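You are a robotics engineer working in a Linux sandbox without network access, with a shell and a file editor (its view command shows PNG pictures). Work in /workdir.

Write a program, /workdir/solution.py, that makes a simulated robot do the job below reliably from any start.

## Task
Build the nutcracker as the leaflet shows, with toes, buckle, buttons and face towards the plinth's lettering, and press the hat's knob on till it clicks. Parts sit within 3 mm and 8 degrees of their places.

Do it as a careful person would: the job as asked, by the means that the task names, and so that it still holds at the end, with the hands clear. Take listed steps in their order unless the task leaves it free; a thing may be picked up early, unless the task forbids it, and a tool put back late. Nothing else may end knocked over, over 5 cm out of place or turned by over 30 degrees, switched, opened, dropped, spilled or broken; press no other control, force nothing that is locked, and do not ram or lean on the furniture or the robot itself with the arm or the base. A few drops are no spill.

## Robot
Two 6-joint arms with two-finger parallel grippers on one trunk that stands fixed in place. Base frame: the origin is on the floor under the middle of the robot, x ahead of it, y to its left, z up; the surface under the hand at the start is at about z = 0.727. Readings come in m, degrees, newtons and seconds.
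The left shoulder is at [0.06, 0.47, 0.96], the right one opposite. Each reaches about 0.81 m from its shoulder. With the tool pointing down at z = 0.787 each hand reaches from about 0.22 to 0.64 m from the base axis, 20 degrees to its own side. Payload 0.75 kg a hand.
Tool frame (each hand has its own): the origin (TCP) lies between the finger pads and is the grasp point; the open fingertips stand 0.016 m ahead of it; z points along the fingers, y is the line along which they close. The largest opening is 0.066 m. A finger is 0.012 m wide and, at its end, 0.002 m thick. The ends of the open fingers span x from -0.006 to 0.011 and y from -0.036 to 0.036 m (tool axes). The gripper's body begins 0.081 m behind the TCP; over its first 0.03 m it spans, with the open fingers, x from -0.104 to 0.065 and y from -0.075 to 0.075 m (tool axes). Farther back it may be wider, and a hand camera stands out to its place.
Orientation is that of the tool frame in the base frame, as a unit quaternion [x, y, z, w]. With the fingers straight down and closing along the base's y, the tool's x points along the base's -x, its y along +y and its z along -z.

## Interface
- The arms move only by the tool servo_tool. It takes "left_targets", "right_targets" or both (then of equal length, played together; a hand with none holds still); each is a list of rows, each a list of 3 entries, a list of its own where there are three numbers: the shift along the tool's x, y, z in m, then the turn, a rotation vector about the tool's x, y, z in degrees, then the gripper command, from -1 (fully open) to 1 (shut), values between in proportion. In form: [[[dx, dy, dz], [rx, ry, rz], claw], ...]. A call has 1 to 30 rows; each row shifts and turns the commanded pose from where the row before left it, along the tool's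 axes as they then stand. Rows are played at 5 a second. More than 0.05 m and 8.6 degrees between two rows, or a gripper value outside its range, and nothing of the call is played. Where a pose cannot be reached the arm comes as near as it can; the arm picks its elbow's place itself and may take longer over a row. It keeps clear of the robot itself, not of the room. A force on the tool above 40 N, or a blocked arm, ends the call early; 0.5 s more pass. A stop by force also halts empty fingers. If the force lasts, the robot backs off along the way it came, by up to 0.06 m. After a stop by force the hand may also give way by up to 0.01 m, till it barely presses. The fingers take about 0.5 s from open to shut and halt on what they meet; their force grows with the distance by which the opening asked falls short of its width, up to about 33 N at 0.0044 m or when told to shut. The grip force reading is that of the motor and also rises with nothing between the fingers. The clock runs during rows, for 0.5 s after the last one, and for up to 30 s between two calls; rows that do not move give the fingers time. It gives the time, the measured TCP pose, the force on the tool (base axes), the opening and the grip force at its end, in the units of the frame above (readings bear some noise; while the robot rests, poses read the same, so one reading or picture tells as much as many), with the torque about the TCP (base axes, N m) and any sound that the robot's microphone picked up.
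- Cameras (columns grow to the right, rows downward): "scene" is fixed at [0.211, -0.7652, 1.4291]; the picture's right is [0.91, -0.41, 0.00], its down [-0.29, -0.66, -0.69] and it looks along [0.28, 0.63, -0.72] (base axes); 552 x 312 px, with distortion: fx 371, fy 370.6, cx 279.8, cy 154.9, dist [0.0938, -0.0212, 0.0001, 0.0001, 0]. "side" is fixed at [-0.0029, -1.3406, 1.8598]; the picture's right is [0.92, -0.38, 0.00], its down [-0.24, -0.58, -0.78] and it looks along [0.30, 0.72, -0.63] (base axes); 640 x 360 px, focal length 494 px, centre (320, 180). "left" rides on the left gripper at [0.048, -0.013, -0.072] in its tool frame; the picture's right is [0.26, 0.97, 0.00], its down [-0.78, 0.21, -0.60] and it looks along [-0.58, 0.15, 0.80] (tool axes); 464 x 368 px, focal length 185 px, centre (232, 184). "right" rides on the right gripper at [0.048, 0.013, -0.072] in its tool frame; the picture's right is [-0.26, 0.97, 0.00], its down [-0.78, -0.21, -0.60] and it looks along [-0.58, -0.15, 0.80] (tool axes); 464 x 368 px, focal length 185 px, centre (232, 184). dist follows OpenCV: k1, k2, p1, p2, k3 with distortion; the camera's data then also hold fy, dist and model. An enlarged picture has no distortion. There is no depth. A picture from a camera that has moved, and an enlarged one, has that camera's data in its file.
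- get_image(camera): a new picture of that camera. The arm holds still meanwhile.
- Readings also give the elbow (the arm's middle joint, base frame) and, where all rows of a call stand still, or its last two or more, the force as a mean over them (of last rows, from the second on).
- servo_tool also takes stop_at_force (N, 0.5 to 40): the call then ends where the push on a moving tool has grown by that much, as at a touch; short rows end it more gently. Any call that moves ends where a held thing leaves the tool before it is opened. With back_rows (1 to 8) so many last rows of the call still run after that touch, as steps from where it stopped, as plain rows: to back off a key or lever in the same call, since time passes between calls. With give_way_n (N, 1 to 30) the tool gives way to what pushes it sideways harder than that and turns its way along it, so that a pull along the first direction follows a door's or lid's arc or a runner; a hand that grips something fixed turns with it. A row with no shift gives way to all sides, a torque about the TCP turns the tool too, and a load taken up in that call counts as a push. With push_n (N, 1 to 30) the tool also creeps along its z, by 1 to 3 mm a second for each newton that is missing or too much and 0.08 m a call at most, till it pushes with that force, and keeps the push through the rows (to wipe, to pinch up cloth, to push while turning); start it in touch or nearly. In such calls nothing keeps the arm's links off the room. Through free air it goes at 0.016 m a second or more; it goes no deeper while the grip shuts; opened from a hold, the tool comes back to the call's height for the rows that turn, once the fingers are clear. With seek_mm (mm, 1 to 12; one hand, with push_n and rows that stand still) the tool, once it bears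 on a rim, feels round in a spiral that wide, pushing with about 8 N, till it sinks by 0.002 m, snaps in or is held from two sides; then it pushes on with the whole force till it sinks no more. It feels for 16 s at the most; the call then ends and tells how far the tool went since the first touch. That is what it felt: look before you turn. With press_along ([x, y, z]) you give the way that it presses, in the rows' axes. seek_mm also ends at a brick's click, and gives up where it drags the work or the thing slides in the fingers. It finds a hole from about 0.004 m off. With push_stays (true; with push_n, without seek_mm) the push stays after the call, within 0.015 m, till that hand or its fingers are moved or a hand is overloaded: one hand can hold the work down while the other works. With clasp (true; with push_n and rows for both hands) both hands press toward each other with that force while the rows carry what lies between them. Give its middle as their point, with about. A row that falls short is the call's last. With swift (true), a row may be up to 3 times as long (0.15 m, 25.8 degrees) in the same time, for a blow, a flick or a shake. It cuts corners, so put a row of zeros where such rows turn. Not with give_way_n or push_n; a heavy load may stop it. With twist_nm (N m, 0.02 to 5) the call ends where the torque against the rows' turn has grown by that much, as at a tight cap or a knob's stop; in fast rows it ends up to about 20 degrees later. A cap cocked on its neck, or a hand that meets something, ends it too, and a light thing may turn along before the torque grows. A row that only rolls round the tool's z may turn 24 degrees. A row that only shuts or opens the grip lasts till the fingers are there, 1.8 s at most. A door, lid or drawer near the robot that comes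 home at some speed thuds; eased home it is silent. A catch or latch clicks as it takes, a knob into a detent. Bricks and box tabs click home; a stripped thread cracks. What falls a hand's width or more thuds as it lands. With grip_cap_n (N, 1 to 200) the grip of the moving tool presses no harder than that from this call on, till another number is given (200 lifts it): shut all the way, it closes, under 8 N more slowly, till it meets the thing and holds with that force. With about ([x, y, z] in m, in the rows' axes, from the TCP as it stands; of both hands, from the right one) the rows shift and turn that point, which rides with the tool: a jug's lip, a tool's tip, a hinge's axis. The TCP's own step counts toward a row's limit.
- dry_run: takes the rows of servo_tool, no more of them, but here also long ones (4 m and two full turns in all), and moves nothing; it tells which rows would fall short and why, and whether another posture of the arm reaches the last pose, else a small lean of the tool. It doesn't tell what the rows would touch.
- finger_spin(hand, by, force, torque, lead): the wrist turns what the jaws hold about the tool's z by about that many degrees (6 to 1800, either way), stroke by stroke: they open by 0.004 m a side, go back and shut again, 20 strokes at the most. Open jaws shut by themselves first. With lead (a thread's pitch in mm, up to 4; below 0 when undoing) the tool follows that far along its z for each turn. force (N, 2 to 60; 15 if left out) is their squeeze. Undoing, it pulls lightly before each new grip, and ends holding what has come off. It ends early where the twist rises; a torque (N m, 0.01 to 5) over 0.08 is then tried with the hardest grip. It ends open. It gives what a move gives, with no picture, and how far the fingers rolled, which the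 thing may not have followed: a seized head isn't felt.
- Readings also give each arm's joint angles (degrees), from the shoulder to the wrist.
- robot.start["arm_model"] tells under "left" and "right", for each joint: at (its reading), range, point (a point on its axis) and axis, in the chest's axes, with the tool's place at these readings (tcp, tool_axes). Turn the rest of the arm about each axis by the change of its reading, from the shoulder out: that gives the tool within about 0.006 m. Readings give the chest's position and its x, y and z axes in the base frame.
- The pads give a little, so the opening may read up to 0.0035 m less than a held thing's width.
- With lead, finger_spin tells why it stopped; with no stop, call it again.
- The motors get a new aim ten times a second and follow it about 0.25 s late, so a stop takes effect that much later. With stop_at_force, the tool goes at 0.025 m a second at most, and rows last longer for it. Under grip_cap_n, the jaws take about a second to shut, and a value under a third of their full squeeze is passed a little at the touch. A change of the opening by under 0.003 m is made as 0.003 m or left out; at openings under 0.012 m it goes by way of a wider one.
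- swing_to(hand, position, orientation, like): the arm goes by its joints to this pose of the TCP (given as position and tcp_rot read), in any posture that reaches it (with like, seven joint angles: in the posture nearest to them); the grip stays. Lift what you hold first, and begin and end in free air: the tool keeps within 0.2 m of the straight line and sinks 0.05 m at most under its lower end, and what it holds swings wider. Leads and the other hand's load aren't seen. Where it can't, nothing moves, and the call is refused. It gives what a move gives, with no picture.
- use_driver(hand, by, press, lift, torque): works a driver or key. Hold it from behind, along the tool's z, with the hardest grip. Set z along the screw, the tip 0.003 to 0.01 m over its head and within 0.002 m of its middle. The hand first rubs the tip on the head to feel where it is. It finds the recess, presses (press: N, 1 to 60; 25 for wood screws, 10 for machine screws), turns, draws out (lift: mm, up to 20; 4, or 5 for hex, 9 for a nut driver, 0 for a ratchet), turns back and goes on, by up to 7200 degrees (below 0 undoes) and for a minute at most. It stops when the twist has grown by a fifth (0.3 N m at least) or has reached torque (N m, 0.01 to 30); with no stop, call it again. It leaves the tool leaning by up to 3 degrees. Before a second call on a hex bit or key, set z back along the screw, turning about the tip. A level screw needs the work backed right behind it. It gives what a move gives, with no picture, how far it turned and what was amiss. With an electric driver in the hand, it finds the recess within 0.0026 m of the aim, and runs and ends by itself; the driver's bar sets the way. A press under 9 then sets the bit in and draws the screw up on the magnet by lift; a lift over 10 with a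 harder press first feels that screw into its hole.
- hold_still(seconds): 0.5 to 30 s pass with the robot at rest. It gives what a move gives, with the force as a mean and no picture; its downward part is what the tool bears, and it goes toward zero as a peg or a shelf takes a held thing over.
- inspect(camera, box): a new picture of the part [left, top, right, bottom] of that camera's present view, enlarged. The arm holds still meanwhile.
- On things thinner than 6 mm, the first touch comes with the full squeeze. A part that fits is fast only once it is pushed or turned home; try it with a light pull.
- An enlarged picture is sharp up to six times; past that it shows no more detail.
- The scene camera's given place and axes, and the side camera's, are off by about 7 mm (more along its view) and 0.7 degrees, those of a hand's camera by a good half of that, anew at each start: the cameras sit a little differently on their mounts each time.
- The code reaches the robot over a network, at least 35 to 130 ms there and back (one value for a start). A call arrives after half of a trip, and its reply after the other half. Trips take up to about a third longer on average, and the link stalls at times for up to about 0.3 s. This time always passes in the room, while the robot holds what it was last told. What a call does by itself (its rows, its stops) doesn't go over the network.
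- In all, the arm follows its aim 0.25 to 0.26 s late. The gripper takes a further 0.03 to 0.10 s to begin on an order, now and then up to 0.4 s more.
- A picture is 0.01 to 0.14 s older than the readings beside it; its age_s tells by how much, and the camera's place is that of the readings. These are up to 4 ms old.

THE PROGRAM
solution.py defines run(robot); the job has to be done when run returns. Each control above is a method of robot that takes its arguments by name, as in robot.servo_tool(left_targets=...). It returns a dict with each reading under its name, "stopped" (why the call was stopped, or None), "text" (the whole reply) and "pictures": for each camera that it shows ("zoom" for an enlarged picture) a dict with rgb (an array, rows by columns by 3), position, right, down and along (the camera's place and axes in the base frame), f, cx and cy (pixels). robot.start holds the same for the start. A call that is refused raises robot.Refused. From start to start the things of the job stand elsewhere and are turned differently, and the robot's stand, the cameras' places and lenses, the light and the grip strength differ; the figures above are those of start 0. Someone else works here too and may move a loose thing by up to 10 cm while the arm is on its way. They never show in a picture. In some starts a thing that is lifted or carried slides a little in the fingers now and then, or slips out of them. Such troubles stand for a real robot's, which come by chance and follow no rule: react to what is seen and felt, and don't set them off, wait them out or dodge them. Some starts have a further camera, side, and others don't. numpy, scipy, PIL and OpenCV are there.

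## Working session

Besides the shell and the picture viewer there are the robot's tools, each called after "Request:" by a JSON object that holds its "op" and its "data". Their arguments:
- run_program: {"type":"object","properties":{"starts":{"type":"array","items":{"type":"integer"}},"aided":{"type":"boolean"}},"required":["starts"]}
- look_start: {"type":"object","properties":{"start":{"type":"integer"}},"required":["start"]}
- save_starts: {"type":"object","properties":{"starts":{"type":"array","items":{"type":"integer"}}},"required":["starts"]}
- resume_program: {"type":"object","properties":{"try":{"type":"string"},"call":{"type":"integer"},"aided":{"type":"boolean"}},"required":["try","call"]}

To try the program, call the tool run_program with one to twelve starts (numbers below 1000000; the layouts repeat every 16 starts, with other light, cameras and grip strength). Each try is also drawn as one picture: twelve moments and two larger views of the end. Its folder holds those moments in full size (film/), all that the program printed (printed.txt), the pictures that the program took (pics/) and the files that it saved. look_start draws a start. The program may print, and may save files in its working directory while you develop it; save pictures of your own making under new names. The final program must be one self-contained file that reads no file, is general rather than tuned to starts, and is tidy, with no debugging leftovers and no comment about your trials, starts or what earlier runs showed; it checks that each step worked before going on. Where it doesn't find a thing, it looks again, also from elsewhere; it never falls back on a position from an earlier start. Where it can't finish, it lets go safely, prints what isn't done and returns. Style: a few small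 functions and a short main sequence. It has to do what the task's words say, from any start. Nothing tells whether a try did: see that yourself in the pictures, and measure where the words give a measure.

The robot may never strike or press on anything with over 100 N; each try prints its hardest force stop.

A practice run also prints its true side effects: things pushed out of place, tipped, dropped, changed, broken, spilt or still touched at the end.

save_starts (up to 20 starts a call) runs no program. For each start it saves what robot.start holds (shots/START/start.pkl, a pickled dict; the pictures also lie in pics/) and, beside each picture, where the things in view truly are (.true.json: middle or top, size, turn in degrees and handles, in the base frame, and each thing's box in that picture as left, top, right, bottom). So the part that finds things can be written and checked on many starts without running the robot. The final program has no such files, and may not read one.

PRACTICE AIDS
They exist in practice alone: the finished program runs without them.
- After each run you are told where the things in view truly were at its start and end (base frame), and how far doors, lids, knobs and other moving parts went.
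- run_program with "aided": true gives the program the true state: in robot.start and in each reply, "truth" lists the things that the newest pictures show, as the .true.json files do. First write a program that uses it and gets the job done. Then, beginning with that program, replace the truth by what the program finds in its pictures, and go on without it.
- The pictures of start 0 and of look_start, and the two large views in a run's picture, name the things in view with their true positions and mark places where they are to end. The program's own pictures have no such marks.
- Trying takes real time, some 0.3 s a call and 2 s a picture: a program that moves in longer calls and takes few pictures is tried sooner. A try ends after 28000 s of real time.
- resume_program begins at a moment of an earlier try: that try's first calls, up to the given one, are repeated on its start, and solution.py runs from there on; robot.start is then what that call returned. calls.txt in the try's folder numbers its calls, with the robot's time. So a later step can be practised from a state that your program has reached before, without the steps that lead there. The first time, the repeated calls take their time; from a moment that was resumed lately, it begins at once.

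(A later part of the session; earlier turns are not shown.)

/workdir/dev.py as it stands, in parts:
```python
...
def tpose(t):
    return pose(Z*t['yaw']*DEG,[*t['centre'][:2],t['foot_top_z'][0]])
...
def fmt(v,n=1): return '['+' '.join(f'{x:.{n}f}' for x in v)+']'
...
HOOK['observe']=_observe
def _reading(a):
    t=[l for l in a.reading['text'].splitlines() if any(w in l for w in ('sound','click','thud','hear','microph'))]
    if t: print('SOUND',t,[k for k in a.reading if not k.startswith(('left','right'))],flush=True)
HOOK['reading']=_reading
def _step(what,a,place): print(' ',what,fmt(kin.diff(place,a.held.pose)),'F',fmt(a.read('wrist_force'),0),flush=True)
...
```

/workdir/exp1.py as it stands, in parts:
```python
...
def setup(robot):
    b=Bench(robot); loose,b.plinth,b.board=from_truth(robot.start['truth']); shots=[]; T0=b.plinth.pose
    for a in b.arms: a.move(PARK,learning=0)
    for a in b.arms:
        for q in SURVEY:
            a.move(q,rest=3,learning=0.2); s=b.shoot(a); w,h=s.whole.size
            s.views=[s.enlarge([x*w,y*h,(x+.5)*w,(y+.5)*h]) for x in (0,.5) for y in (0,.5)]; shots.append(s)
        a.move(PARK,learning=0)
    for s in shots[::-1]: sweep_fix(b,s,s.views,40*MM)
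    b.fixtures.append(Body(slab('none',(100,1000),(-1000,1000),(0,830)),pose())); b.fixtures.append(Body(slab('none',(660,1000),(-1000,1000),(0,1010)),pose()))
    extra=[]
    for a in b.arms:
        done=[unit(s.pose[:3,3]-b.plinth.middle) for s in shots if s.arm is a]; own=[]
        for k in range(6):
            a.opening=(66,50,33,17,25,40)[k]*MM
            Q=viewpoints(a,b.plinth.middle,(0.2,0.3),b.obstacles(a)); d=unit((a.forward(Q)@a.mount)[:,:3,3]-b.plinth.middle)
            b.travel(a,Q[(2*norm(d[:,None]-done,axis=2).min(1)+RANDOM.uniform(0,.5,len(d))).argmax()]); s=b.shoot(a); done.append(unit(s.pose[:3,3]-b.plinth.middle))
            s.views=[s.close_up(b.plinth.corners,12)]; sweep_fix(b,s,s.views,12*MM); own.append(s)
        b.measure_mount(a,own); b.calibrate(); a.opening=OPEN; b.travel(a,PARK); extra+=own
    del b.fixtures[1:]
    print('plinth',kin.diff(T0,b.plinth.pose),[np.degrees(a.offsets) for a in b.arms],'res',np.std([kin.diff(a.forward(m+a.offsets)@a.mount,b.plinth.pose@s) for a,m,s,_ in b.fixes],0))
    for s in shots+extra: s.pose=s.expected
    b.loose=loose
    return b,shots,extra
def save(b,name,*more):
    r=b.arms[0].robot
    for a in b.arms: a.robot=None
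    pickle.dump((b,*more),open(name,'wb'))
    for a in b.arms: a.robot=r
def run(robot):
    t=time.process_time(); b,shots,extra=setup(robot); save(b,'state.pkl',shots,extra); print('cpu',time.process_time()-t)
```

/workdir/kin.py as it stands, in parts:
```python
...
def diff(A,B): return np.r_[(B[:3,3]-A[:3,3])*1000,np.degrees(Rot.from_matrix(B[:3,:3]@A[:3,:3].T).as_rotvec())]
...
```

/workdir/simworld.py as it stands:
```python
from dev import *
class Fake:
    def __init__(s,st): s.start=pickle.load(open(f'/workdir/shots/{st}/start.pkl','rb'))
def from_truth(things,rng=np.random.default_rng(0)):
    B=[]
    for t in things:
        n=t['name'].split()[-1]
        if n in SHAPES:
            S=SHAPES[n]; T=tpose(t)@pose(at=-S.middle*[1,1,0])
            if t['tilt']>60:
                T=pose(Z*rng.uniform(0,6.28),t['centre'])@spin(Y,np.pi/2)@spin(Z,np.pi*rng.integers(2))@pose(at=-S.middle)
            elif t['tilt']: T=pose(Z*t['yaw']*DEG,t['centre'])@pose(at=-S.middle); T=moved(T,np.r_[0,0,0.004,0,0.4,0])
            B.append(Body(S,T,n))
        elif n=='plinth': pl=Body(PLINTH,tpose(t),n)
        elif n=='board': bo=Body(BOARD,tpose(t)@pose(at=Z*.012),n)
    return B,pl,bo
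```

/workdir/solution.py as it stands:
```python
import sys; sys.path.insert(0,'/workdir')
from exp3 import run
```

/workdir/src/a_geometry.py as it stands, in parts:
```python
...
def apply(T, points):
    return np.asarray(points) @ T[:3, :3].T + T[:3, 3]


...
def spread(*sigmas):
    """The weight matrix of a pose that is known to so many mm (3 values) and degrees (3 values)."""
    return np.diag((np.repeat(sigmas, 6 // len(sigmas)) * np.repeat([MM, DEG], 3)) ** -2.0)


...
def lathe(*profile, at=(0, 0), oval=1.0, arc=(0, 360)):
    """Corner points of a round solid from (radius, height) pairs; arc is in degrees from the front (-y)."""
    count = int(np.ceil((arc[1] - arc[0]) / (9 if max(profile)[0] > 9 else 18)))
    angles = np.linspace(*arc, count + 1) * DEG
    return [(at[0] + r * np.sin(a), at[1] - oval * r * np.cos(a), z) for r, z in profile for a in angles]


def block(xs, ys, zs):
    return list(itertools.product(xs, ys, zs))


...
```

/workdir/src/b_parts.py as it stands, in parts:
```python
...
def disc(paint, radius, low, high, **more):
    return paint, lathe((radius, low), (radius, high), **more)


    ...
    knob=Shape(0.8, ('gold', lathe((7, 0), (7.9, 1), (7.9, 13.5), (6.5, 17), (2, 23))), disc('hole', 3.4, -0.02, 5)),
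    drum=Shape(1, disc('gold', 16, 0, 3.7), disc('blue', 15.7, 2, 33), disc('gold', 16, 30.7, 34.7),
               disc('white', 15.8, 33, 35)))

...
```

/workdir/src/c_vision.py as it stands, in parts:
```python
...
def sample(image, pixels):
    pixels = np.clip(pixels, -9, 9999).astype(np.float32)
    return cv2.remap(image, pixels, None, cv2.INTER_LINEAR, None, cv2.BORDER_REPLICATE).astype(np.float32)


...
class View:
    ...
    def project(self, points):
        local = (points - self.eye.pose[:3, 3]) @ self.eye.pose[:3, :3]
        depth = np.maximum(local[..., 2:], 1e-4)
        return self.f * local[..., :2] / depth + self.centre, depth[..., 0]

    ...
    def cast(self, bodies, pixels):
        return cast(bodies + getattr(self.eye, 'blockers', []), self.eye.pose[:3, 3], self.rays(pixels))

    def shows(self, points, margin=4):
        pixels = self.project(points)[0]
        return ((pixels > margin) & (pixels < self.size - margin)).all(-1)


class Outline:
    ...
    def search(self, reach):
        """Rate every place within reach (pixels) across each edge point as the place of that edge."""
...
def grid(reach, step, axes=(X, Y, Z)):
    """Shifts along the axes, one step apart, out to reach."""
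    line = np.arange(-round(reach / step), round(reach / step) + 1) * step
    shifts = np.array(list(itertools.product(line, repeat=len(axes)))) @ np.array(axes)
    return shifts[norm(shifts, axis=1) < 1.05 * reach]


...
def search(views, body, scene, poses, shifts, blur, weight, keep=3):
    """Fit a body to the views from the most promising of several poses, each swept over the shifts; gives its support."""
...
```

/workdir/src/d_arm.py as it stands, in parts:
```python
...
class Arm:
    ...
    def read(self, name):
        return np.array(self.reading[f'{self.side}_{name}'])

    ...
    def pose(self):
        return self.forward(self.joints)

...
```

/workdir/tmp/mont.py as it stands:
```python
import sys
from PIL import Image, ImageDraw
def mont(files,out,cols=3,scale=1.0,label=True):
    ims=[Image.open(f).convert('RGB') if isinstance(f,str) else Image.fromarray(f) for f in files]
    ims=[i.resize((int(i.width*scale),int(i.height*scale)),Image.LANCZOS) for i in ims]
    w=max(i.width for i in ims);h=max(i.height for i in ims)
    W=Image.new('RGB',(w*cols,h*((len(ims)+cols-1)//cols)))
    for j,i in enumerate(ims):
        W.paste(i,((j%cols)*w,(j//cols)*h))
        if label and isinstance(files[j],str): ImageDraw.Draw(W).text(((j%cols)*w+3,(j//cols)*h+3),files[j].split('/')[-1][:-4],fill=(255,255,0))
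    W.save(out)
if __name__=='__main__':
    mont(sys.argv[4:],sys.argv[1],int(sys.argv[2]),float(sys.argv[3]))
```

View /workdir/runs/018_start4/film.png

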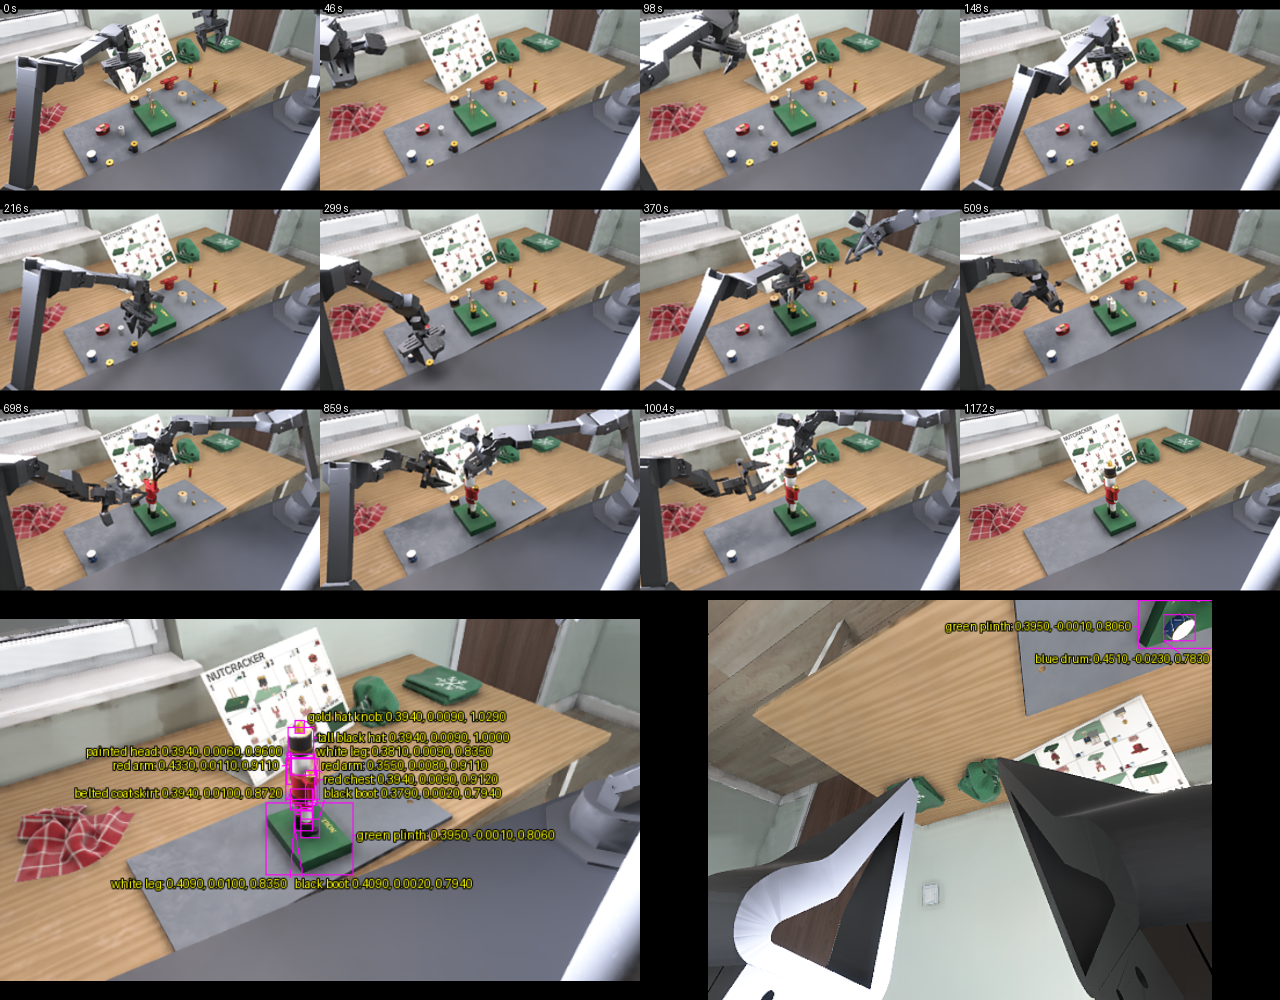

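```bash
cd /workdir/runs/018_start4; python3 ../../tmp/mont.py ../../tmp/a.png 3 1 obs067.jpg obs070.jpg obs072.jpg;  python3 ../../tmp/mont.py ../../tmp/b.png 2 0.75 obs074.jpg obs075.jpg
```

```text
(no output)
```

View /workdir/tmp/a.png

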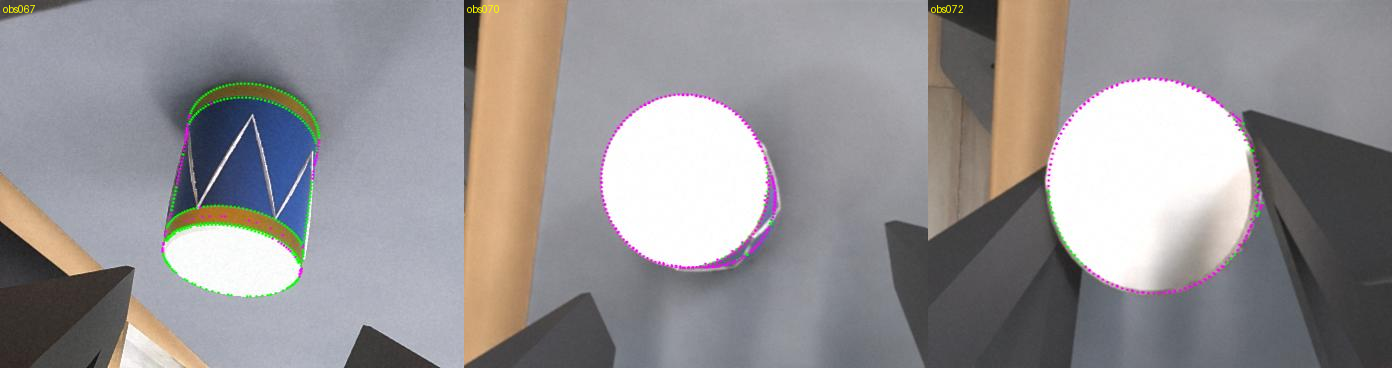

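View /workdir/tmp/b.png

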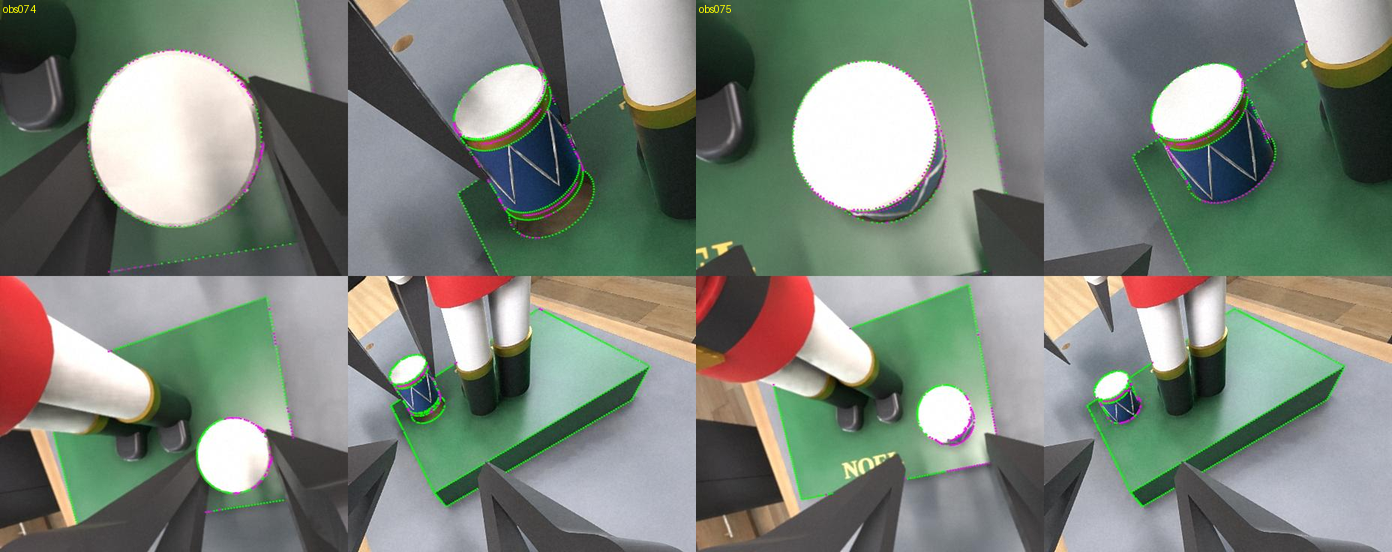

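```bash
cd /workdir && cat > tmp/v3.py <<'E'
from simworld import *
b,shots,extra=pickle.load(open('runs/018_start4/state.pkl','rb'))
ims=[]
for s in extra:
    v=s.views[0]; c,d=v.project(apply(b.plinth.pose,np.array([55,-25,26])*MM)); r=24*MM*v.f/d
    if not v.shows(apply(b.plinth.pose,np.array([55,-25,26])*MM),r): continue
    k=160/r; M=np.array([[k,0,160-k*c[0]],[0,k,160-k*c[1]]]); im=cv2.warpAffine(v.rgb,M,(320,320),flags=cv2.INTER_CUBIC)
    im=(255*(im/255)**0.8).astype(np.uint8)
    for z,col in ((20,(255,0,0)),(22,(0,0,255)),(30,(255,255,0))):
        for p in v.project(apply(b.plinth.pose,np.array(lathe((17,z),at=(55,-25)))[::2]*MM))[0]: cv2.circle(im,tuple(np.round(M@np.r_[p,1]).astype(int).tolist()),1,col,-1)
    ims.append(im)
mont(ims[:8],'tmp/a.png',4)
E
./py tmp/v3.py
```

```text
(no output)
```

View /workdir/tmp/a.png

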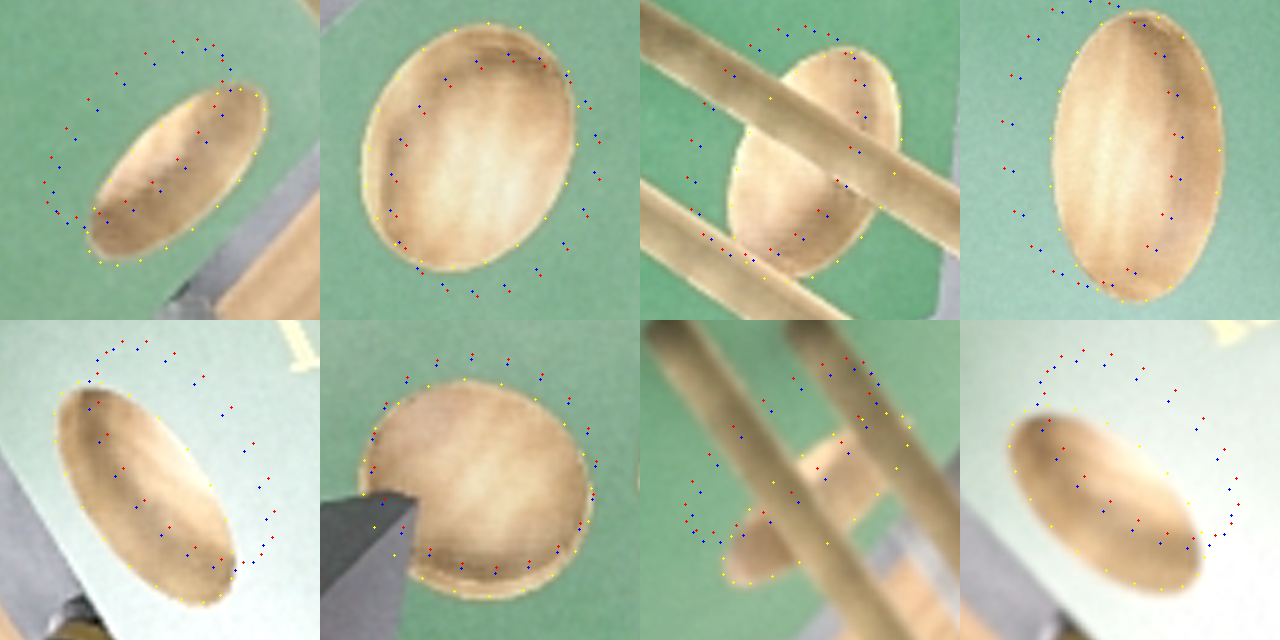

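```bash
cd /workdir
python3 - <<'E'
s=open('dev.py').read()
s=s.replace("def _reading(a):\n","LAG=[]\ndef _reading(a):\n    LAG.append((a.side,a.aim.copy(),a.joints-a.offsets,a.reading['time'],a.read('wrist_force'),a.held is not None))\n")
s=s.replace("    t=[l for l in a.reading['text'].splitlines() if any(w in l for w in ('sound','click','thud','hear','microph'))]\n","    t=a.reading.get('heard')\n")
s=s.replace("print('SOUND',t,[k for k in a.reading if not k.startswith(('left','right'))],flush=True)","print('SOUND',repr(t),flush=True)")
open('dev.py','w').write(s)
s=open('exp1.py').read()
i=s.index("    print('plinth'"); j=s.index("\n",i)
s=s[:i]+s[j+1:]
s=s.replace("save(b,'state.pkl',shots,extra); print('cpu',time.process_time()-t)","save(b,'state.pkl',shots,extra); pickle.dump(LAG,open('lag.pkl','wb'))")
open('exp1.py','w').write(s)
s=open('src/b_parts.py').read()
s=s.replace("disc('gold', 16, 30.7, 34.7),\n               disc('white', 15.8, 33, 35)","disc('gold', 16, 30.7, 34.9),\n               disc('white', 16, 34.9, 35)")
open('src/b_parts.py','w').write(s)
E
echo "import sys; sys.path.insert(0,'/workdir')
from exp1 import run" > solution.py; ./py -c "import exp1"
```

```text
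(no output)
```

Request:
{"op": "run_program", "data": {"starts": [18,19,22,23,24,25,26,27,28,29,30,31], "aided": true}}

```text
start 18: the program ran to its end; ended at 199 s after 119 calls; force stops 0; side effects: none; picture: runs/019_start18/film.png
truly, at the start (base frame, m): green plinth middle [0.492, 0.085, 0.802], turned -1.0 degrees; black boot middle [0.425, 0.37, 0.761], turned -121.0 degrees; white leg middle [0.485, 0.276, 0.76], turned -97.0 degrees; black boot middle [0.284, 0.11, 0.739], turned -100.0 degrees; white leg middle [0.358, 0.208, 0.76], turned -107.0 degrees; belted coat skirt middle [0.634, 0.454, 0.753], turned 21.0 degrees; red chest middle [0.572, -0.097, 0.773], turned 108.0 degrees; red arm middle [0.29, -0.224, 0.767], turned 25.0 degrees; red arm middle [0.522, -0.254, 0.767], turned 115.0 degrees; painted head middle [0.471, -0.084, 0.766], turned 15.0 degrees; tall black hat middle [0.302, -0.017, 0.764], turned 160.0 degrees; blue drum middle [0.563, 0.47, 0.746], turned 161.0 degrees; gold hat knob middle [0.359, -0.068, 0.748], turned 174.0 degrees; grey project board middle [0.467, 0.127, 0.734], turned -97.0 degrees
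truly, at the end (base frame, m): green plinth middle [0.492, 0.085, 0.802], turned -1.0 degrees; black boot middle [0.425, 0.37, 0.761], turned -121.0 degrees; white leg middle [0.485, 0.276, 0.76], turned -97.0 degrees; black boot middle [0.284, 0.11, 0.739], turned -100.0 degrees; white leg middle [0.358, 0.208, 0.76], turned -107.0 degrees; belted coat skirt middle [0.634, 0.454, 0.753], turned 21.0 degrees; red chest middle [0.572, -0.097, 0.773], turned 108.0 degrees; red arm middle [0.29, -0.224, 0.767], turned 25.0 degrees; red arm middle [0.522, -0.254, 0.767], turned 115.0 degrees; painted head middle [0.471, -0.084, 0.766], turned 15.0 degrees; tall black hat middle [0.302, -0.017, 0.764], turned 160.0 degrees; blue drum middle [0.563, 0.47, 0.746], turned 161.0 degrees; gold hat knob middle [0.359, -0.068, 0.748], turned 174.0 degrees

start 19: the program ran to its end; ended at 219 s after 122 calls; force stops 0; side effects: none; picture: runs/019_start19/film.png
truly, at the start (base frame, m): green plinth middle [0.425, 0.022, 0.797], turned -162.0 degrees; black boot middle [0.614, 0.256, 0.734], turned 126.0 degrees; white leg middle [0.39, 0.142, 0.755], turned -145.0 degrees; black boot middle [0.378, 0.203, 0.756], turned 15.0 degrees; white leg middle [0.554, 0.314, 0.755], turned 86.0 degrees; belted coat skirt middle [0.498, 0.207, 0.752], turned 163.0 degrees; red chest middle [0.58, -0.095, 0.768], turned 110.0 degrees; red arm middle [0.331, -0.343, 0.762], turned -7.0 degrees; red arm middle [0.454, -0.361, 0.762], turned -171.0 degrees; painted head middle [0.482, -0.194, 0.761], turned -143.0 degrees; tall black hat middle [0.415, -0.12, 0.759], turned 146.0 degrees; blue drum middle [0.321, 0.274, 0.753], turned -108.0 degrees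; gold hat knob middle [0.307, -0.079, 0.743], turned 87.0 degrees; grey project board middle [0.437, 0.004, 0.729], turned -86.0 degrees; nutcracker leaflet middle [0.744, -0.091, 0.855], turned -84.0 degrees
truly, at the end (base frame, m): green plinth middle [0.425, 0.022, 0.797], turned -162.0 degrees; black boot middle [0.614, 0.256, 0.734], turned 126.0 degrees; white leg middle [0.39, 0.142, 0.755], turned -145.0 degrees; black boot middle [0.378, 0.203, 0.756], turned 15.0 degrees; white leg middle [0.554, 0.314, 0.755], turned 86.0 degrees; belted coat skirt middle [0.498, 0.207, 0.752], turned 163.0 degrees; red chest middle [0.58, -0.095, 0.768], turned 110.0 degrees; red arm middle [0.331, -0.343, 0.762], turned -7.0 degrees; red arm middle [0.454, -0.361, 0.762], turned -171.0 degrees; painted head middle [0.482, -0.194, 0.761], turned -143.0 degrees; tall black hat middle [0.415, -0.12, 0.759], turned 146.0 degrees; blue drum middle [0.321, 0.274, 0.753], turned -108.0 degrees; gold hat knob middle [0.307, -0.079, 0.743], turned 87.0 degrees

start 22: the program ran to its end; ended at 223 s after 123 calls; force stops 0; side effects: none; picture: runs/019_start22/film.png
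truly, at the start (base frame, m): green plinth middle [0.433, -0.02, 0.808], turned -93.0 degrees; black boot middle [0.345, -0.158, 0.767], turned 76.0 degrees; white leg middle [0.441, 0.129, 0.766], turned -93.0 degrees; black boot middle [0.626, 0.167, 0.745], turned 80.0 degrees; white leg middle [0.332, 0.213, 0.766], turned -145.0 degrees; belted coat skirt middle [0.526, 0.161, 0.763], turned -103.0 degrees; red chest middle [0.533, -0.195, 0.779], turned -102.0 degrees; red arm middle [0.299, -0.353, 0.773], turned 119.0 degrees; red arm middle [0.344, -0.402, 0.773], turned 24.0 degrees; painted head middle [0.291, 0.021, 0.772], turned -18.0 degrees; tall black hat middle [0.309, -0.089, 0.771], turned 121.0 degrees; blue drum middle [0.566, 0.293, 0.764], turned 98.0 degrees; gold hat knob middle [0.48, -0.198, 0.754], turned -51.0 degrees; grey project board middle [0.433, -0.02, 0.74], turned -93.0 degrees
truly, at the end (base frame, m): green plinth middle [0.433, -0.02, 0.808], turned -93.0 degrees; black boot middle [0.345, -0.158, 0.767], turned 76.0 degrees; white leg middle [0.441, 0.129, 0.766], turned -93.0 degrees; black boot middle [0.626, 0.167, 0.745], turned 80.0 degrees; white leg middle [0.332, 0.213, 0.766], turned -145.0 degrees; belted coat skirt middle [0.526, 0.161, 0.763], turned -103.0 degrees; red chest middle [0.533, -0.195, 0.779], turned -102.0 degrees; red arm middle [0.299, -0.353, 0.773], turned 119.0 degrees; red arm middle [0.344, -0.402, 0.773], turned 24.0 degrees; painted head middle [0.291, 0.021, 0.772], turned -18.0 degrees; tall black hat middle [0.309, -0.089, 0.771], turned 121.0 degrees; blue drum middle [0.566, 0.293, 0.764], turned 98.0 degrees; gold hat knob middle [0.48, -0.198, 0.754], turned -51.0 degrees

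start 23: the program ran to its end; ended at 218 s after 124 calls; force stops 0; side effects: none; picture: runs/019_start23/film.png
truly, at the start (base frame, m): green plinth middle [0.417, 0.037, 0.806], turned 14.0 degrees; black boot middle [0.39, 0.28, 0.764], turned -77.0 degrees; white leg middle [0.475, 0.173, 0.763], turned -103.0 degrees; black boot middle [0.641, 0.254, 0.764], turned -119.0 degrees; white leg middle [0.563, 0.157, 0.763], turned -30.0 degrees; belted coat skirt middle [0.552, 0.219, 0.761], turned -173.0 degrees; red chest middle [0.508, -0.15, 0.777], turned -37.0 degrees; red arm middle [0.319, -0.349, 0.77], turned 117.0 degrees; red arm middle [0.516, -0.35, 0.77], turned 32.0 degrees; painted head middle [0.379, 0.182, 0.769], turned 177.0 degrees; tall black hat middle [0.268, -0.157, 0.768], turned 25.0 degrees; blue drum middle [0.577, 0.357, 0.749], turned -31.0 degrees; gold hat knob middle [0.311, -0.08, 0.751], turned 135.0 degrees; grey project board middle [0.44, 0.026, 0.737], turned -103.0 degrees
truly, at the end (base frame, m): green plinth middle [0.434, -0.025, 0.806], turned 13.0 degrees; black boot middle [0.39, 0.28, 0.764], turned -77.0 degrees; white leg middle [0.475, 0.173, 0.763], turned -103.0 degrees; black boot middle [0.641, 0.254, 0.764], turned -119.0 degrees; white leg middle [0.563, 0.157, 0.763], turned -30.0 degrees; belted coat skirt middle [0.552, 0.219, 0.761], turned -173.0 degrees; red chest middle [0.508, -0.15, 0.777], turned -37.0 degrees; red arm middle [0.319, -0.349, 0.77], turned 117.0 degrees; red arm middle [0.516, -0.35, 0.77], turned 32.0 degrees; painted head middle [0.379, 0.182, 0.769], turned 177.0 degrees; tall black hat middle [0.268, -0.157, 0.768], turned 25.0 degrees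; blue drum middle [0.577, 0.357, 0.749], turned -31.0 degrees; gold hat knob middle [0.312, -0.079, 0.751], turned 43.0 degrees

start 24: the program ran to its end; ended at 214 s after 122 calls; force stops 0; side effects: none; picture: runs/019_start24/film.png
truly, at the start (base frame, m): green plinth middle [0.337, 0.187, 0.8], turned 27.0 degrees; black boot middle [0.292, 0.383, 0.758], turned -115.0 degrees; white leg middle [0.322, 0.299, 0.758], turned -31.0 degrees; black boot middle [0.434, 0.355, 0.759], turned -142.0 degrees; white leg middle [0.182, 0.404, 0.757], turned 13.0 degrees; belted coat skirt middle [0.396, 0.418, 0.755], turned 21.0 degrees; red chest middle [0.534, 0.024, 0.771], turned 29.0 degrees; red arm middle [0.604, -0.128, 0.765], turned -21.0 degrees; red arm middle [0.524, -0.138, 0.765], turned -33.0 degrees; painted head middle [0.325, -0.037, 0.764], turned 139.0 degrees; tall black hat middle [0.519, 0.258, 0.762], turned -93.0 degrees; blue drum middle [0.327, 0.475, 0.756], turned 36.0 degrees; gold hat knob middle [0.552, 0.107, 0.746], turned 176.0 degrees; grey project board middle [0.381, 0.201, 0.732], turned -78.0 degrees
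truly, at the end (base frame, m): green plinth middle [0.345, 0.189, 0.8], turned 26.0 degrees; black boot middle [0.303, 0.386, 0.759], turned -116.0 degrees; white leg middle [0.331, 0.301, 0.758], turned -32.0 degrees; black boot middle [0.445, 0.355, 0.759], turned -143.0 degrees; white leg middle [0.186, 0.408, 0.756], turned 13.0 degrees; belted coat skirt middle [0.407, 0.42, 0.755], turned 20.0 degrees; red chest middle [0.539, 0.023, 0.771], turned 28.0 degrees; red arm middle [0.604, -0.128, 0.765], turned -21.0 degrees; red arm middle [0.524, -0.138, 0.765], turned -33.0 degrees; painted head middle [0.329, -0.034, 0.764], turned 138.0 degrees; tall black hat middle [0.528, 0.257, 0.762], turned -94.0 degrees; blue drum middle [0.34, 0.477, 0.756], turned 35.0 degrees; gold hat knob middle [0.558, 0.105, 0.745], turned 175.0 degrees

start 25: the program ran to its end; ended at 223 s after 122 calls; force stops 0; side effects: none; picture: runs/019_start25/film.png
truly, at the start (base frame, m): green plinth middle [0.422, 0.022, 0.812], turned -82.0 degrees; black boot middle [0.555, 0.034, 0.77], turned -135.0 degrees; white leg middle [0.401, 0.171, 0.769], turned -82.0 degrees; black boot middle [0.295, 0.148, 0.77], turned 4.0 degrees; white leg middle [0.311, 0.204, 0.769], turned 138.0 degrees; belted coat skirt middle [0.289, 0.028, 0.767], turned 4.0 degrees; red chest middle [0.559, -0.171, 0.783], turned 85.0 degrees; red arm middle [0.358, -0.363, 0.776], turned -61.0 degrees; red arm middle [0.442, -0.377, 0.776], turned -113.0 degrees; painted head middle [0.462, -0.149, 0.775], turned -41.0 degrees; tall black hat middle [0.373, -0.153, 0.774], turned 72.0 degrees; blue drum middle [0.469, 0.356, 0.767], turned 19.0 degrees; gold hat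 knob middle [0.363, -0.097, 0.757], turned 121.0 degrees; grey project board middle [0.422, 0.022, 0.743], turned -82.0 degrees
truly, at the end (base frame, m): green plinth middle [0.422, 0.022, 0.812], turned -82.0 degrees; black boot middle [0.555, 0.034, 0.77], turned -135.0 degrees; white leg middle [0.401, 0.171, 0.769], turned -82.0 degrees; black boot middle [0.295, 0.148, 0.77], turned 4.0 degrees; white leg middle [0.311, 0.204, 0.769], turned 138.0 degrees; belted coat skirt middle [0.289, 0.028, 0.767], turned 4.0 degrees; red chest middle [0.559, -0.171, 0.783], turned 85.0 degrees; red arm middle [0.358, -0.363, 0.776], turned -61.0 degrees; red arm middle [0.442, -0.377, 0.776], turned -113.0 degrees; painted head middle [0.462, -0.149, 0.775], turned -41.0 degrees; tall black hat middle [0.373, -0.153, 0.774], turned 72.0 degrees; blue drum middle [0.469, 0.356, 0.767], turned 19.0 degrees; gold hat knob middle [0.363, -0.097, 0.757], turned 121.0 degrees

start 26: the program ran to its end; ended at 221 s after 126 calls; force stops 0; side effects: none; picture: runs/019_start26/film.png
truly, at the start (base frame, m): green plinth middle [0.511, -0.048, 0.799], turned -38.0 degrees; black boot middle [0.353, -0.055, 0.758], turned -8.0 degrees; white leg middle [0.485, 0.097, 0.757], turned 111.0 degrees; black boot middle [0.299, 0.238, 0.758], turned -120.0 degrees; white leg middle [0.344, -0.141, 0.757], turned 113.0 degrees; belted coat skirt middle [0.564, 0.139, 0.754], turned -58.0 degrees; red chest middle [0.592, -0.218, 0.77], turned -82.0 degrees; red arm middle [0.572, -0.395, 0.764], turned 72.0 degrees; red arm middle [0.461, -0.331, 0.768], turned -82.0 degrees; painted head middle [0.47, -0.237, 0.763], turned 111.0 degrees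; tall black hat middle [0.383, -0.282, 0.761], turned 45.0 degrees; blue drum middle [0.412, 0.215, 0.755], turned -73.0 degrees; gold hat knob middle [0.543, -0.19, 0.745], turned 77.0 degrees; grey project board middle [0.478, -0.041, 0.731], turned -82.0 degrees
truly, at the end (base frame, m): green plinth middle [0.511, -0.048, 0.799], turned -38.0 degrees; black boot middle [0.353, -0.055, 0.758], turned -8.0 degrees; white leg middle [0.485, 0.097, 0.757], turned 111.0 degrees; black boot middle [0.299, 0.238, 0.758], turned -120.0 degrees; white leg middle [0.344, -0.141, 0.757], turned 113.0 degrees; belted coat skirt middle [0.564, 0.139, 0.754], turned -58.0 degrees; red chest middle [0.592, -0.218, 0.77], turned -82.0 degrees; red arm middle [0.572, -0.395, 0.764], turned 72.0 degrees; red arm middle [0.461, -0.331, 0.768], turned -82.0 degrees; painted head middle [0.47, -0.237, 0.763], turned 111.0 degrees; tall black hat middle [0.383, -0.282, 0.761], turned 45.0 degrees; blue drum middle [0.412, 0.215, 0.755], turned -73.0 degrees; gold hat knob middle [0.543, -0.19, 0.745], turned 77.0 degrees

start 27: the program ran to its end; ended at 223 s after 124 calls; force stops 0; side effects: none; picture: runs/019_start27/film.png
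truly, at the start (base frame, m): green plinth middle [0.428, 0.029, 0.813], turned -64.0 degrees; black boot middle [0.565, 0.058, 0.772], turned 171.0 degrees; white leg middle [0.453, 0.174, 0.771], turned -153.0 degrees; black boot middle [0.333, 0.171, 0.772], turned 143.0 degrees; white leg middle [0.552, 0.148, 0.771], turned 80.0 degrees; belted coat skirt middle [0.586, 0.292, 0.768], turned 108.0 degrees; red chest middle [0.596, -0.079, 0.784], turned -6.0 degrees; red arm middle [0.385, -0.327, 0.778], turned 11.0 degrees; red arm middle [0.529, -0.341, 0.778], turned 9.0 degrees; painted head middle [0.572, -0.191, 0.777], turned -4.0 degrees; tall black hat middle [0.435, -0.162, 0.775], turned -123.0 degrees; blue drum middle [0.423, 0.322, 0.769], turned -100.0 degrees; gold hat knob middle [0.316, -0.033, 0.759], turned 6.0 degrees; grey project board middle [0.445, 0.035, 0.745], turned -88.0 degrees
truly, at the end (base frame, m): green plinth middle [0.428, 0.029, 0.813], turned -64.0 degrees; black boot middle [0.565, 0.058, 0.772], turned 171.0 degrees; white leg middle [0.453, 0.174, 0.771], turned -153.0 degrees; black boot middle [0.333, 0.171, 0.772], turned 143.0 degrees; white leg middle [0.552, 0.148, 0.771], turned 80.0 degrees; belted coat skirt middle [0.586, 0.292, 0.768], turned 108.0 degrees; red chest middle [0.596, -0.079, 0.784], turned -6.0 degrees; red arm middle [0.385, -0.327, 0.778], turned 11.0 degrees; red arm middle [0.529, -0.341, 0.778], turned 9.0 degrees; painted head middle [0.572, -0.191, 0.777], turned -4.0 degrees; tall black hat middle [0.435, -0.162, 0.775], turned -123.0 degrees; blue drum middle [0.423, 0.322, 0.769], turned -100.0 degrees; gold hat knob middle [0.316, -0.033, 0.759], turned 6.0 degrees

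start 28: the program ran to its end; ended at 227 s after 126 calls; force stops 0; side effects: none; picture: runs/019_start28/film.png
truly, at the start (base frame, m): green plinth middle [0.476, 0.001, 0.802], turned -100.0 degrees; black boot middle [0.393, 0.318, 0.76], turned 60.0 degrees; white leg middle [0.501, 0.149, 0.759], turned -100.0 degrees; black boot middle [0.599, 0.166, 0.76], turned -5.0 degrees; white leg middle [0.406, 0.241, 0.759], turned 158.0 degrees; belted coat skirt middle [0.358, 0.137, 0.757], turned 65.0 degrees; red chest middle [0.549, -0.211, 0.773], turned 174.0 degrees; red arm middle [0.547, -0.38, 0.766], turned 140.0 degrees; red arm middle [0.349, -0.344, 0.766], turned -86.0 degrees; painted head middle [0.595, -0.113, 0.765], turned 81.0 degrees; tall black hat middle [0.307, -0.099, 0.764], turned -91.0 degrees; blue drum middle [0.521, 0.324, 0.757], turned 156.0 degrees; gold hat knob middle [0.445, -0.193, 0.747], turned 151.0 degrees; grey project board middle [0.476, 0.001, 0.733], turned -100.0 degrees; nutcracker leaflet middle [0.778, -0.184, 0.86], turned -90.0 degrees
truly, at the end (base frame, m): green plinth middle [0.476, 0.001, 0.802], turned -100.0 degrees; black boot middle [0.393, 0.318, 0.76], turned 60.0 degrees; white leg middle [0.501, 0.149, 0.759], turned -100.0 degrees; black boot middle [0.599, 0.166, 0.76], turned -5.0 degrees; white leg middle [0.406, 0.241, 0.759], turned 158.0 degrees; belted coat skirt middle [0.358, 0.137, 0.757], turned 65.0 degrees; red chest middle [0.549, -0.211, 0.773], turned 174.0 degrees; red arm middle [0.547, -0.38, 0.766], turned 140.0 degrees; red arm middle [0.349, -0.344, 0.766], turned -86.0 degrees; painted head middle [0.595, -0.113, 0.765], turned 81.0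 degrees; tall black hat middle [0.307, -0.099, 0.764], turned -91.0 degrees; blue drum middle [0.521, 0.324, 0.757], turned 156.0 degrees; gold hat knob middle [0.445, -0.193, 0.747], turned 151.0 degrees

start 29: the program ran to its end; ended at 211 s after 121 calls; force stops 0; side effects: none; picture: runs/019_start29/film.png
truly, at the start (base frame, m): green plinth middle [0.446, 0.041, 0.805], turned -169.0 degrees; black boot middle [0.583, 0.083, 0.764], turned 136.0 degrees; white leg middle [0.483, 0.151, 0.763], turned -83.0 degrees; black boot middle [0.463, 0.232, 0.764], turned -63.0 degrees; white leg middle [0.299, 0.172, 0.742], turned -87.0 degrees; belted coat skirt middle [0.642, -0.005, 0.76], turned 5.0 degrees; red chest middle [0.625, -0.204, 0.776], turned -94.0 degrees; red arm middle [0.637, -0.371, 0.77], turned 139.0 degrees; red arm middle [0.485, -0.287, 0.774], turned -83.0 degrees; painted head middle [0.501, -0.095, 0.769], turned 92.0 degrees; tall black hat middle [0.414, -0.226, 0.767], turned -173.0 degrees; blue drum middle [0.569, 0.327, 0.761], turned -132.0 degrees; gold hat knob middle [0.547, -0.193, 0.751], turned -148.0 degrees; grey project board middle [0.502, 0.003, 0.737], turned -83.0 degrees
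truly, at the end (base frame, m): green plinth middle [0.446, 0.041, 0.805], turned -169.0 degrees; black boot middle [0.583, 0.083, 0.764], turned 136.0 degrees; white leg middle [0.483, 0.151, 0.763], turned -83.0 degrees; black boot middle [0.463, 0.232, 0.764], turned -63.0 degrees; white leg middle [0.299, 0.172, 0.742], turned -87.0 degrees; belted coat skirt middle [0.642, -0.005, 0.76], turned 5.0 degrees; red chest middle [0.625, -0.204, 0.776], turned -94.0 degrees; red arm middle [0.637, -0.371, 0.77], turned 139.0 degrees; red arm middle [0.485, -0.287, 0.774], turned -83.0 degrees; painted head middle [0.501, -0.095, 0.769], turned 92.0 degrees; tall black hat middle [0.414, -0.226, 0.767], turned -173.0 degrees; blue drum middle [0.569, 0.327, 0.761], turned -132.0 degrees; gold hat knob middle [0.547, -0.193, 0.751], turned -148.0 degrees

start 30: the program ran to its end; ended at 203 s after 120 calls; force stops 0; side effects: none; picture: runs/019_start30/film.png
truly, at the start (base frame, m): green plinth middle [0.444, 0.111, 0.798], turned 83.0 degrees; black boot middle [0.394, 0.321, 0.757], turned -150.0 degrees; white leg middle [0.391, 0.251, 0.756], turned 38.0 degrees; black boot middle [0.279, 0.094, 0.757], turned -60.0 degrees; white leg middle [0.21, 0.297, 0.735], turned -93.0 degrees; belted coat skirt middle [0.471, 0.314, 0.753], turned 17.0 degrees; red chest middle [0.491, -0.1, 0.769], turned -7.0 degrees; red arm middle [0.485, -0.279, 0.763], turned -35.0 degrees; red arm middle [0.584, -0.244, 0.763], turned -140.0 degrees; painted head middle [0.63, 0.069, 0.743], turned 104.0 degrees; tall black hat middle [0.329, -0.051, 0.76], turned 84.0 degrees; blue drum middle [0.364, 0.449, 0.739], turned 7.0 degrees; gold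 hat knob middle [0.38, -0.045, 0.744], turned -27.0 degrees; grey project board middle [0.413, 0.089, 0.73], turned -83.0 degrees
truly, at the end (base frame, m): green plinth middle [0.444, 0.111, 0.798], turned 83.0 degrees; black boot middle [0.394, 0.321, 0.757], turned -150.0 degrees; white leg middle [0.391, 0.251, 0.756], turned 38.0 degrees; black boot middle [0.279, 0.094, 0.757], turned -60.0 degrees; white leg middle [0.21, 0.297, 0.735], turned -93.0 degrees; belted coat skirt middle [0.471, 0.314, 0.753], turned 17.0 degrees; red chest middle [0.491, -0.1, 0.769], turned -7.0 degrees; red arm middle [0.485, -0.279, 0.763], turned -35.0 degrees; red arm middle [0.584, -0.244, 0.763], turned -140.0 degrees; painted head middle [0.63, 0.069, 0.743], turned 104.0 degrees; tall black hat middle [0.329, -0.051, 0.76], turned 84.0 degrees; blue drum middle [0.364, 0.449, 0.739], turned 7.0 degrees; gold hat knob middle [0.38, -0.045, 0.744], turned -27.0 degrees

start 31: the program ran to its end; ended at 219 s after 119 calls; force stops 0; side effects: none; picture: runs/019_start31/film.png
truly, at the start (base frame, m): green plinth middle [0.448, 0.098, 0.8], turned 113.0 degrees; black boot middle [0.294, 0.168, 0.737], turned -74.0 degrees; white leg middle [0.464, 0.247, 0.758], turned -33.0 degrees; black boot middle [0.36, 0.268, 0.759], turned -16.0 degrees; white leg middle [0.295, 0.078, 0.737], turned 91.0 degrees; belted coat skirt middle [0.631, 0.07, 0.752], turned -95.0 degrees; red chest middle [0.547, -0.104, 0.771], turned -94.0 degrees; red arm middle [0.528, -0.294, 0.765], turned -152.0 degrees; red arm middle [0.401, -0.275, 0.765], turned 96.0 degrees; painted head middle [0.476, -0.117, 0.764], turned -148.0 degrees; tall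 black hat middle [0.338, -0.046, 0.762], turned -172.0 degrees; blue drum middle [0.592, 0.397, 0.756], turned 49.0 degrees; gold hat knob middle [0.494, -0.039, 0.746], turned -6.0 degrees; grey project board middle [0.472, 0.092, 0.732], turned -94.0 degrees
truly, at the end (base frame, m): green plinth middle [0.448, 0.098, 0.8], turned 113.0 degrees; black boot middle [0.294, 0.168, 0.737], turned -74.0 degrees; white leg middle [0.464, 0.247, 0.758], turned -33.0 degrees; black boot middle [0.36, 0.268, 0.759], turned -16.0 degrees; white leg middle [0.295, 0.078, 0.737], turned 91.0 degrees; belted coat skirt middle [0.631, 0.07, 0.752], turned -95.0 degrees; red chest middle [0.547, -0.104, 0.771], turned -94.0 degrees; red arm middle [0.528, -0.294, 0.765], turned -152.0 degrees; red arm middle [0.401, -0.275, 0.765], turned 96.0 degrees; painted head middle [0.476, -0.117, 0.764], turned -148.0 degrees; tall black hat middle [0.338, -0.046, 0.762], turned -172.0 degrees; blue drum middle [0.592, 0.397, 0.756], turned 49.0 degrees; gold hat knob middle [0.494, -0.039, 0.746], turned -6.0 degrees
```

```bash
cd /workdir && cat > tmp/v4.py <<'E'
from simworld import *
for st in (23,24):
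    b,shots,extra=pickle.load(open(f'runs/019_start{st}/state.pkl','rb'))
    print(st,len(b.fixes),[fmt(np.degrees(a.offsets)) for a in b.arms])
    T0=b.plinth.pose; out=[]
    for s in shots+extra:
        b.plinth.pose=T0
        if s.whole.shows(b.plinth.corners).mean()<.9: continue
        k=search([s.whole],b.plinth,[b.plinth],[T0],grid(0.08,0.003,(X,Y)),0.003,spread(10,10,5,1,1,5)); out.append(f'{s.arm.side[0]}{k:.2f}{fmt(kin.diff(T0,b.plinth.pose)[[0,1,2,5]],0)}')
    print(*out)
E
./py tmp/v4.py; cat > tmp/l1.py <<'E'
from simworld import *
R=[]
for f in sorted(glob.glob('runs/019*/lag.pkl')):
    L=pickle.load(open(f,'rb'))
    for side in ('left','right'):
        l=[x for x in L if x[0]==side]
        for p,c,n in zip(l,l[1:],l[2:]+[None]): R.append(np.r_[c[1]-c[2],c[2]-p[2],c[2]])
R=np.degrees(R); print(len(R))
for j in range(6):
    for sg in (-1,1):
        m=R[:,6+j]*sg>3; print(j,sg,fmt(np.percentile(R[m,j],[5,25,50,75,95]),2),end='  ')
    print()
E
./py tmp/l1.py
```

```text
23 7 ['[-0.0 0.2 -0.2 -1.2 1.8 0.7]', '[-0.3 -0.3 0.1 1.8 0.2 -1.8]']
l0.84[1 -1 -0 -1] l0.86[-0 -2 -2 -1] l0.87[1 0 1 0] l0.80[0 -1 -1 0] r0.82[0 3 -3 -0] r0.78[-1 1 -3 -0] r0.83[0 1 -1 -0] l0.70[20 -62 0 -1] l0.82[16 -62 0 -1] l0.76[18 -62 1 -1] l0.84[18 -61 0 -1] l0.78[19 -61 0 -1] l0.77[20 -65 -1 -1] r0.76[19 -66 -1 -1] r0.87[16 -64 0 -1] r0.80[17 -66 -1 -1] r0.70[18 -62 3 -2] r0.79[17 -65 1 -1] r0.79[16 -63 1 -1]
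24 17 ['[-1.3 0.1 -0.5 2.6 2.7 -5.5]', '[1.6 0.4 -0.4 -3.5 -0.1 1.1]']
l0.82[-1 -0 0 0] l0.83[0 -0 1 0] l0.85[-1 -1 0 0] l0.83[-1 -0 -1 0] l0.89[1 -0 0 0] r0.77[0 0 0 0] l0.84[-0 1 0 0] l0.84[2 1 -0 0] l0.75[-0 1 -0 -0] l0.85[1 -1 0 -0] l0.77[1 0 -1 -0] l0.78[1 -1 0 -0] r0.23[70 68 -5 -2] r0.70[0 1 0 -0] r0.74[0 -1 0 -0] r0.87[-0 2 -1 -0] r0.70[0 -0 1 -0] r0.69[-0 -0 0 0]
556
0 -1 [-0.24 -0.12 0.05 0.39 2.19]  0 1 [0.07 0.17 0.27 0.43 0.97]  
1 -1 [-1.94 -1.32 -0.77 -0.29 0.20]  1 1 [-0.73 -0.05 0.23 0.39 0.63]  
2 -1 [-1.16 -0.80 -0.43 0.09 1.33]  2 1 [-0.43 -0.13 0.21 0.46 0.82]  
3 -1 [-1.27 -0.71 -0.28 -0.00 0.32]  3 1 [-1.80 -1.11 -0.21 0.14 0.54]  
4 -1 [-0.67 -0.36 -0.18 -0.01 0.24]  4 1 [-0.51 -0.04 0.28 0.45 0.71]  
5 -1 [-0.63 -0.28 -0.07 0.15 0.55]  5 1 [-0.10 0.22 0.47 0.98 1.81]  
```

```bash
cd /workdir && cat >> simworld.py <<'E'
STATES={0:'017_start0',1:'017_start1',4:'018_start4',5:'014_start5',**{s:f'019_start{s}' for s in (18,19,22,23,24,25,26,27,28,29,30,31)}}
def load(st):
    b,shots,extra=pickle.load(open(f'/workdir/runs/{STATES[st]}/state.pkl','rb'))
    return b,shots,extra,pickle.load(open('/workdir/truth.pkl','rb'))[st]
E
cat > tmp/v5.py <<'E'
from simworld import *
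ims=[]
for st in sorted(STATES,key=lambda s:s%16):
    b,shots,extra,tr=load(st)
    z=b.plinth.pose[2,3]; xs,ys=np.arange(0.95,0.1,-0.003),np.arange(0.7,-0.6,-0.003)
    P=np.array(block(xs,ys,(z,))).reshape(len(xs),len(ys),3); L=[]
    for s in shots:
        px=s.whole.project(P)[0]; im=sample(s.whole.rgb,px); ok=s.whole.shows(P); ok[ok]=s.whole.cast([STAND],px[ok])[0]==0; im[~ok]=np.nan; L.append(im)
    ims.append(np.nan_to_num(np.nanmedian(L,0)).astype(np.uint8))
mont(ims,'tmp/a.png',4,0.9)
T=pickle.load(open('truth.pkl','rb'))
for st in range(16):
    tr=T[st] if isinstance(T[st],list) else list(T[st].values())
    bo=tpose([t for t in tr if 'board' in t['name']][0]); P=np.array([apply(inv(bo),t['centre']) for t in tr if t['name'].split()[-1] in SHAPES])
    print(st,fmt(P.min(0)[:2]*1000,0),fmt(P.max(0)[:2]*1000,0),[(fmt(apply(inv(bo),t['centre'])*1000,0),t['centre'][:2],t['yaw']) for t in tr if 'leaflet' in t['name']])
E
./py -W ignore tmp/v5.py
```

```text
0 [-325 -145] [380 169] []
1 [-356 -144] [387 145] [('[221 301 132]', [0.74, -0.046], -88.0)]
2 [-352 -180] [371 132] []
3 [-301 -135] [365 193] []
4 [-290 -146] [376 151] [('[193 371 133]', [0.807, -0.126], -67.0)]
5 [-363 -177] [380 205] []
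6 [-321 -144] [385 183] []
7 [-353 -126] [393 159] []
8 [-279 -122] [372 148] []
9 [-324 -131] [398 133] []
10 [-301 -147] [364 110] []
11 [-288 -131] [379 150] []
12 [-326 -149] [363 137] []
13 [-313 -181] [388 138] []
14 [-363 -176] [374 213] []
15 [-313 -183] [381 160] []
```

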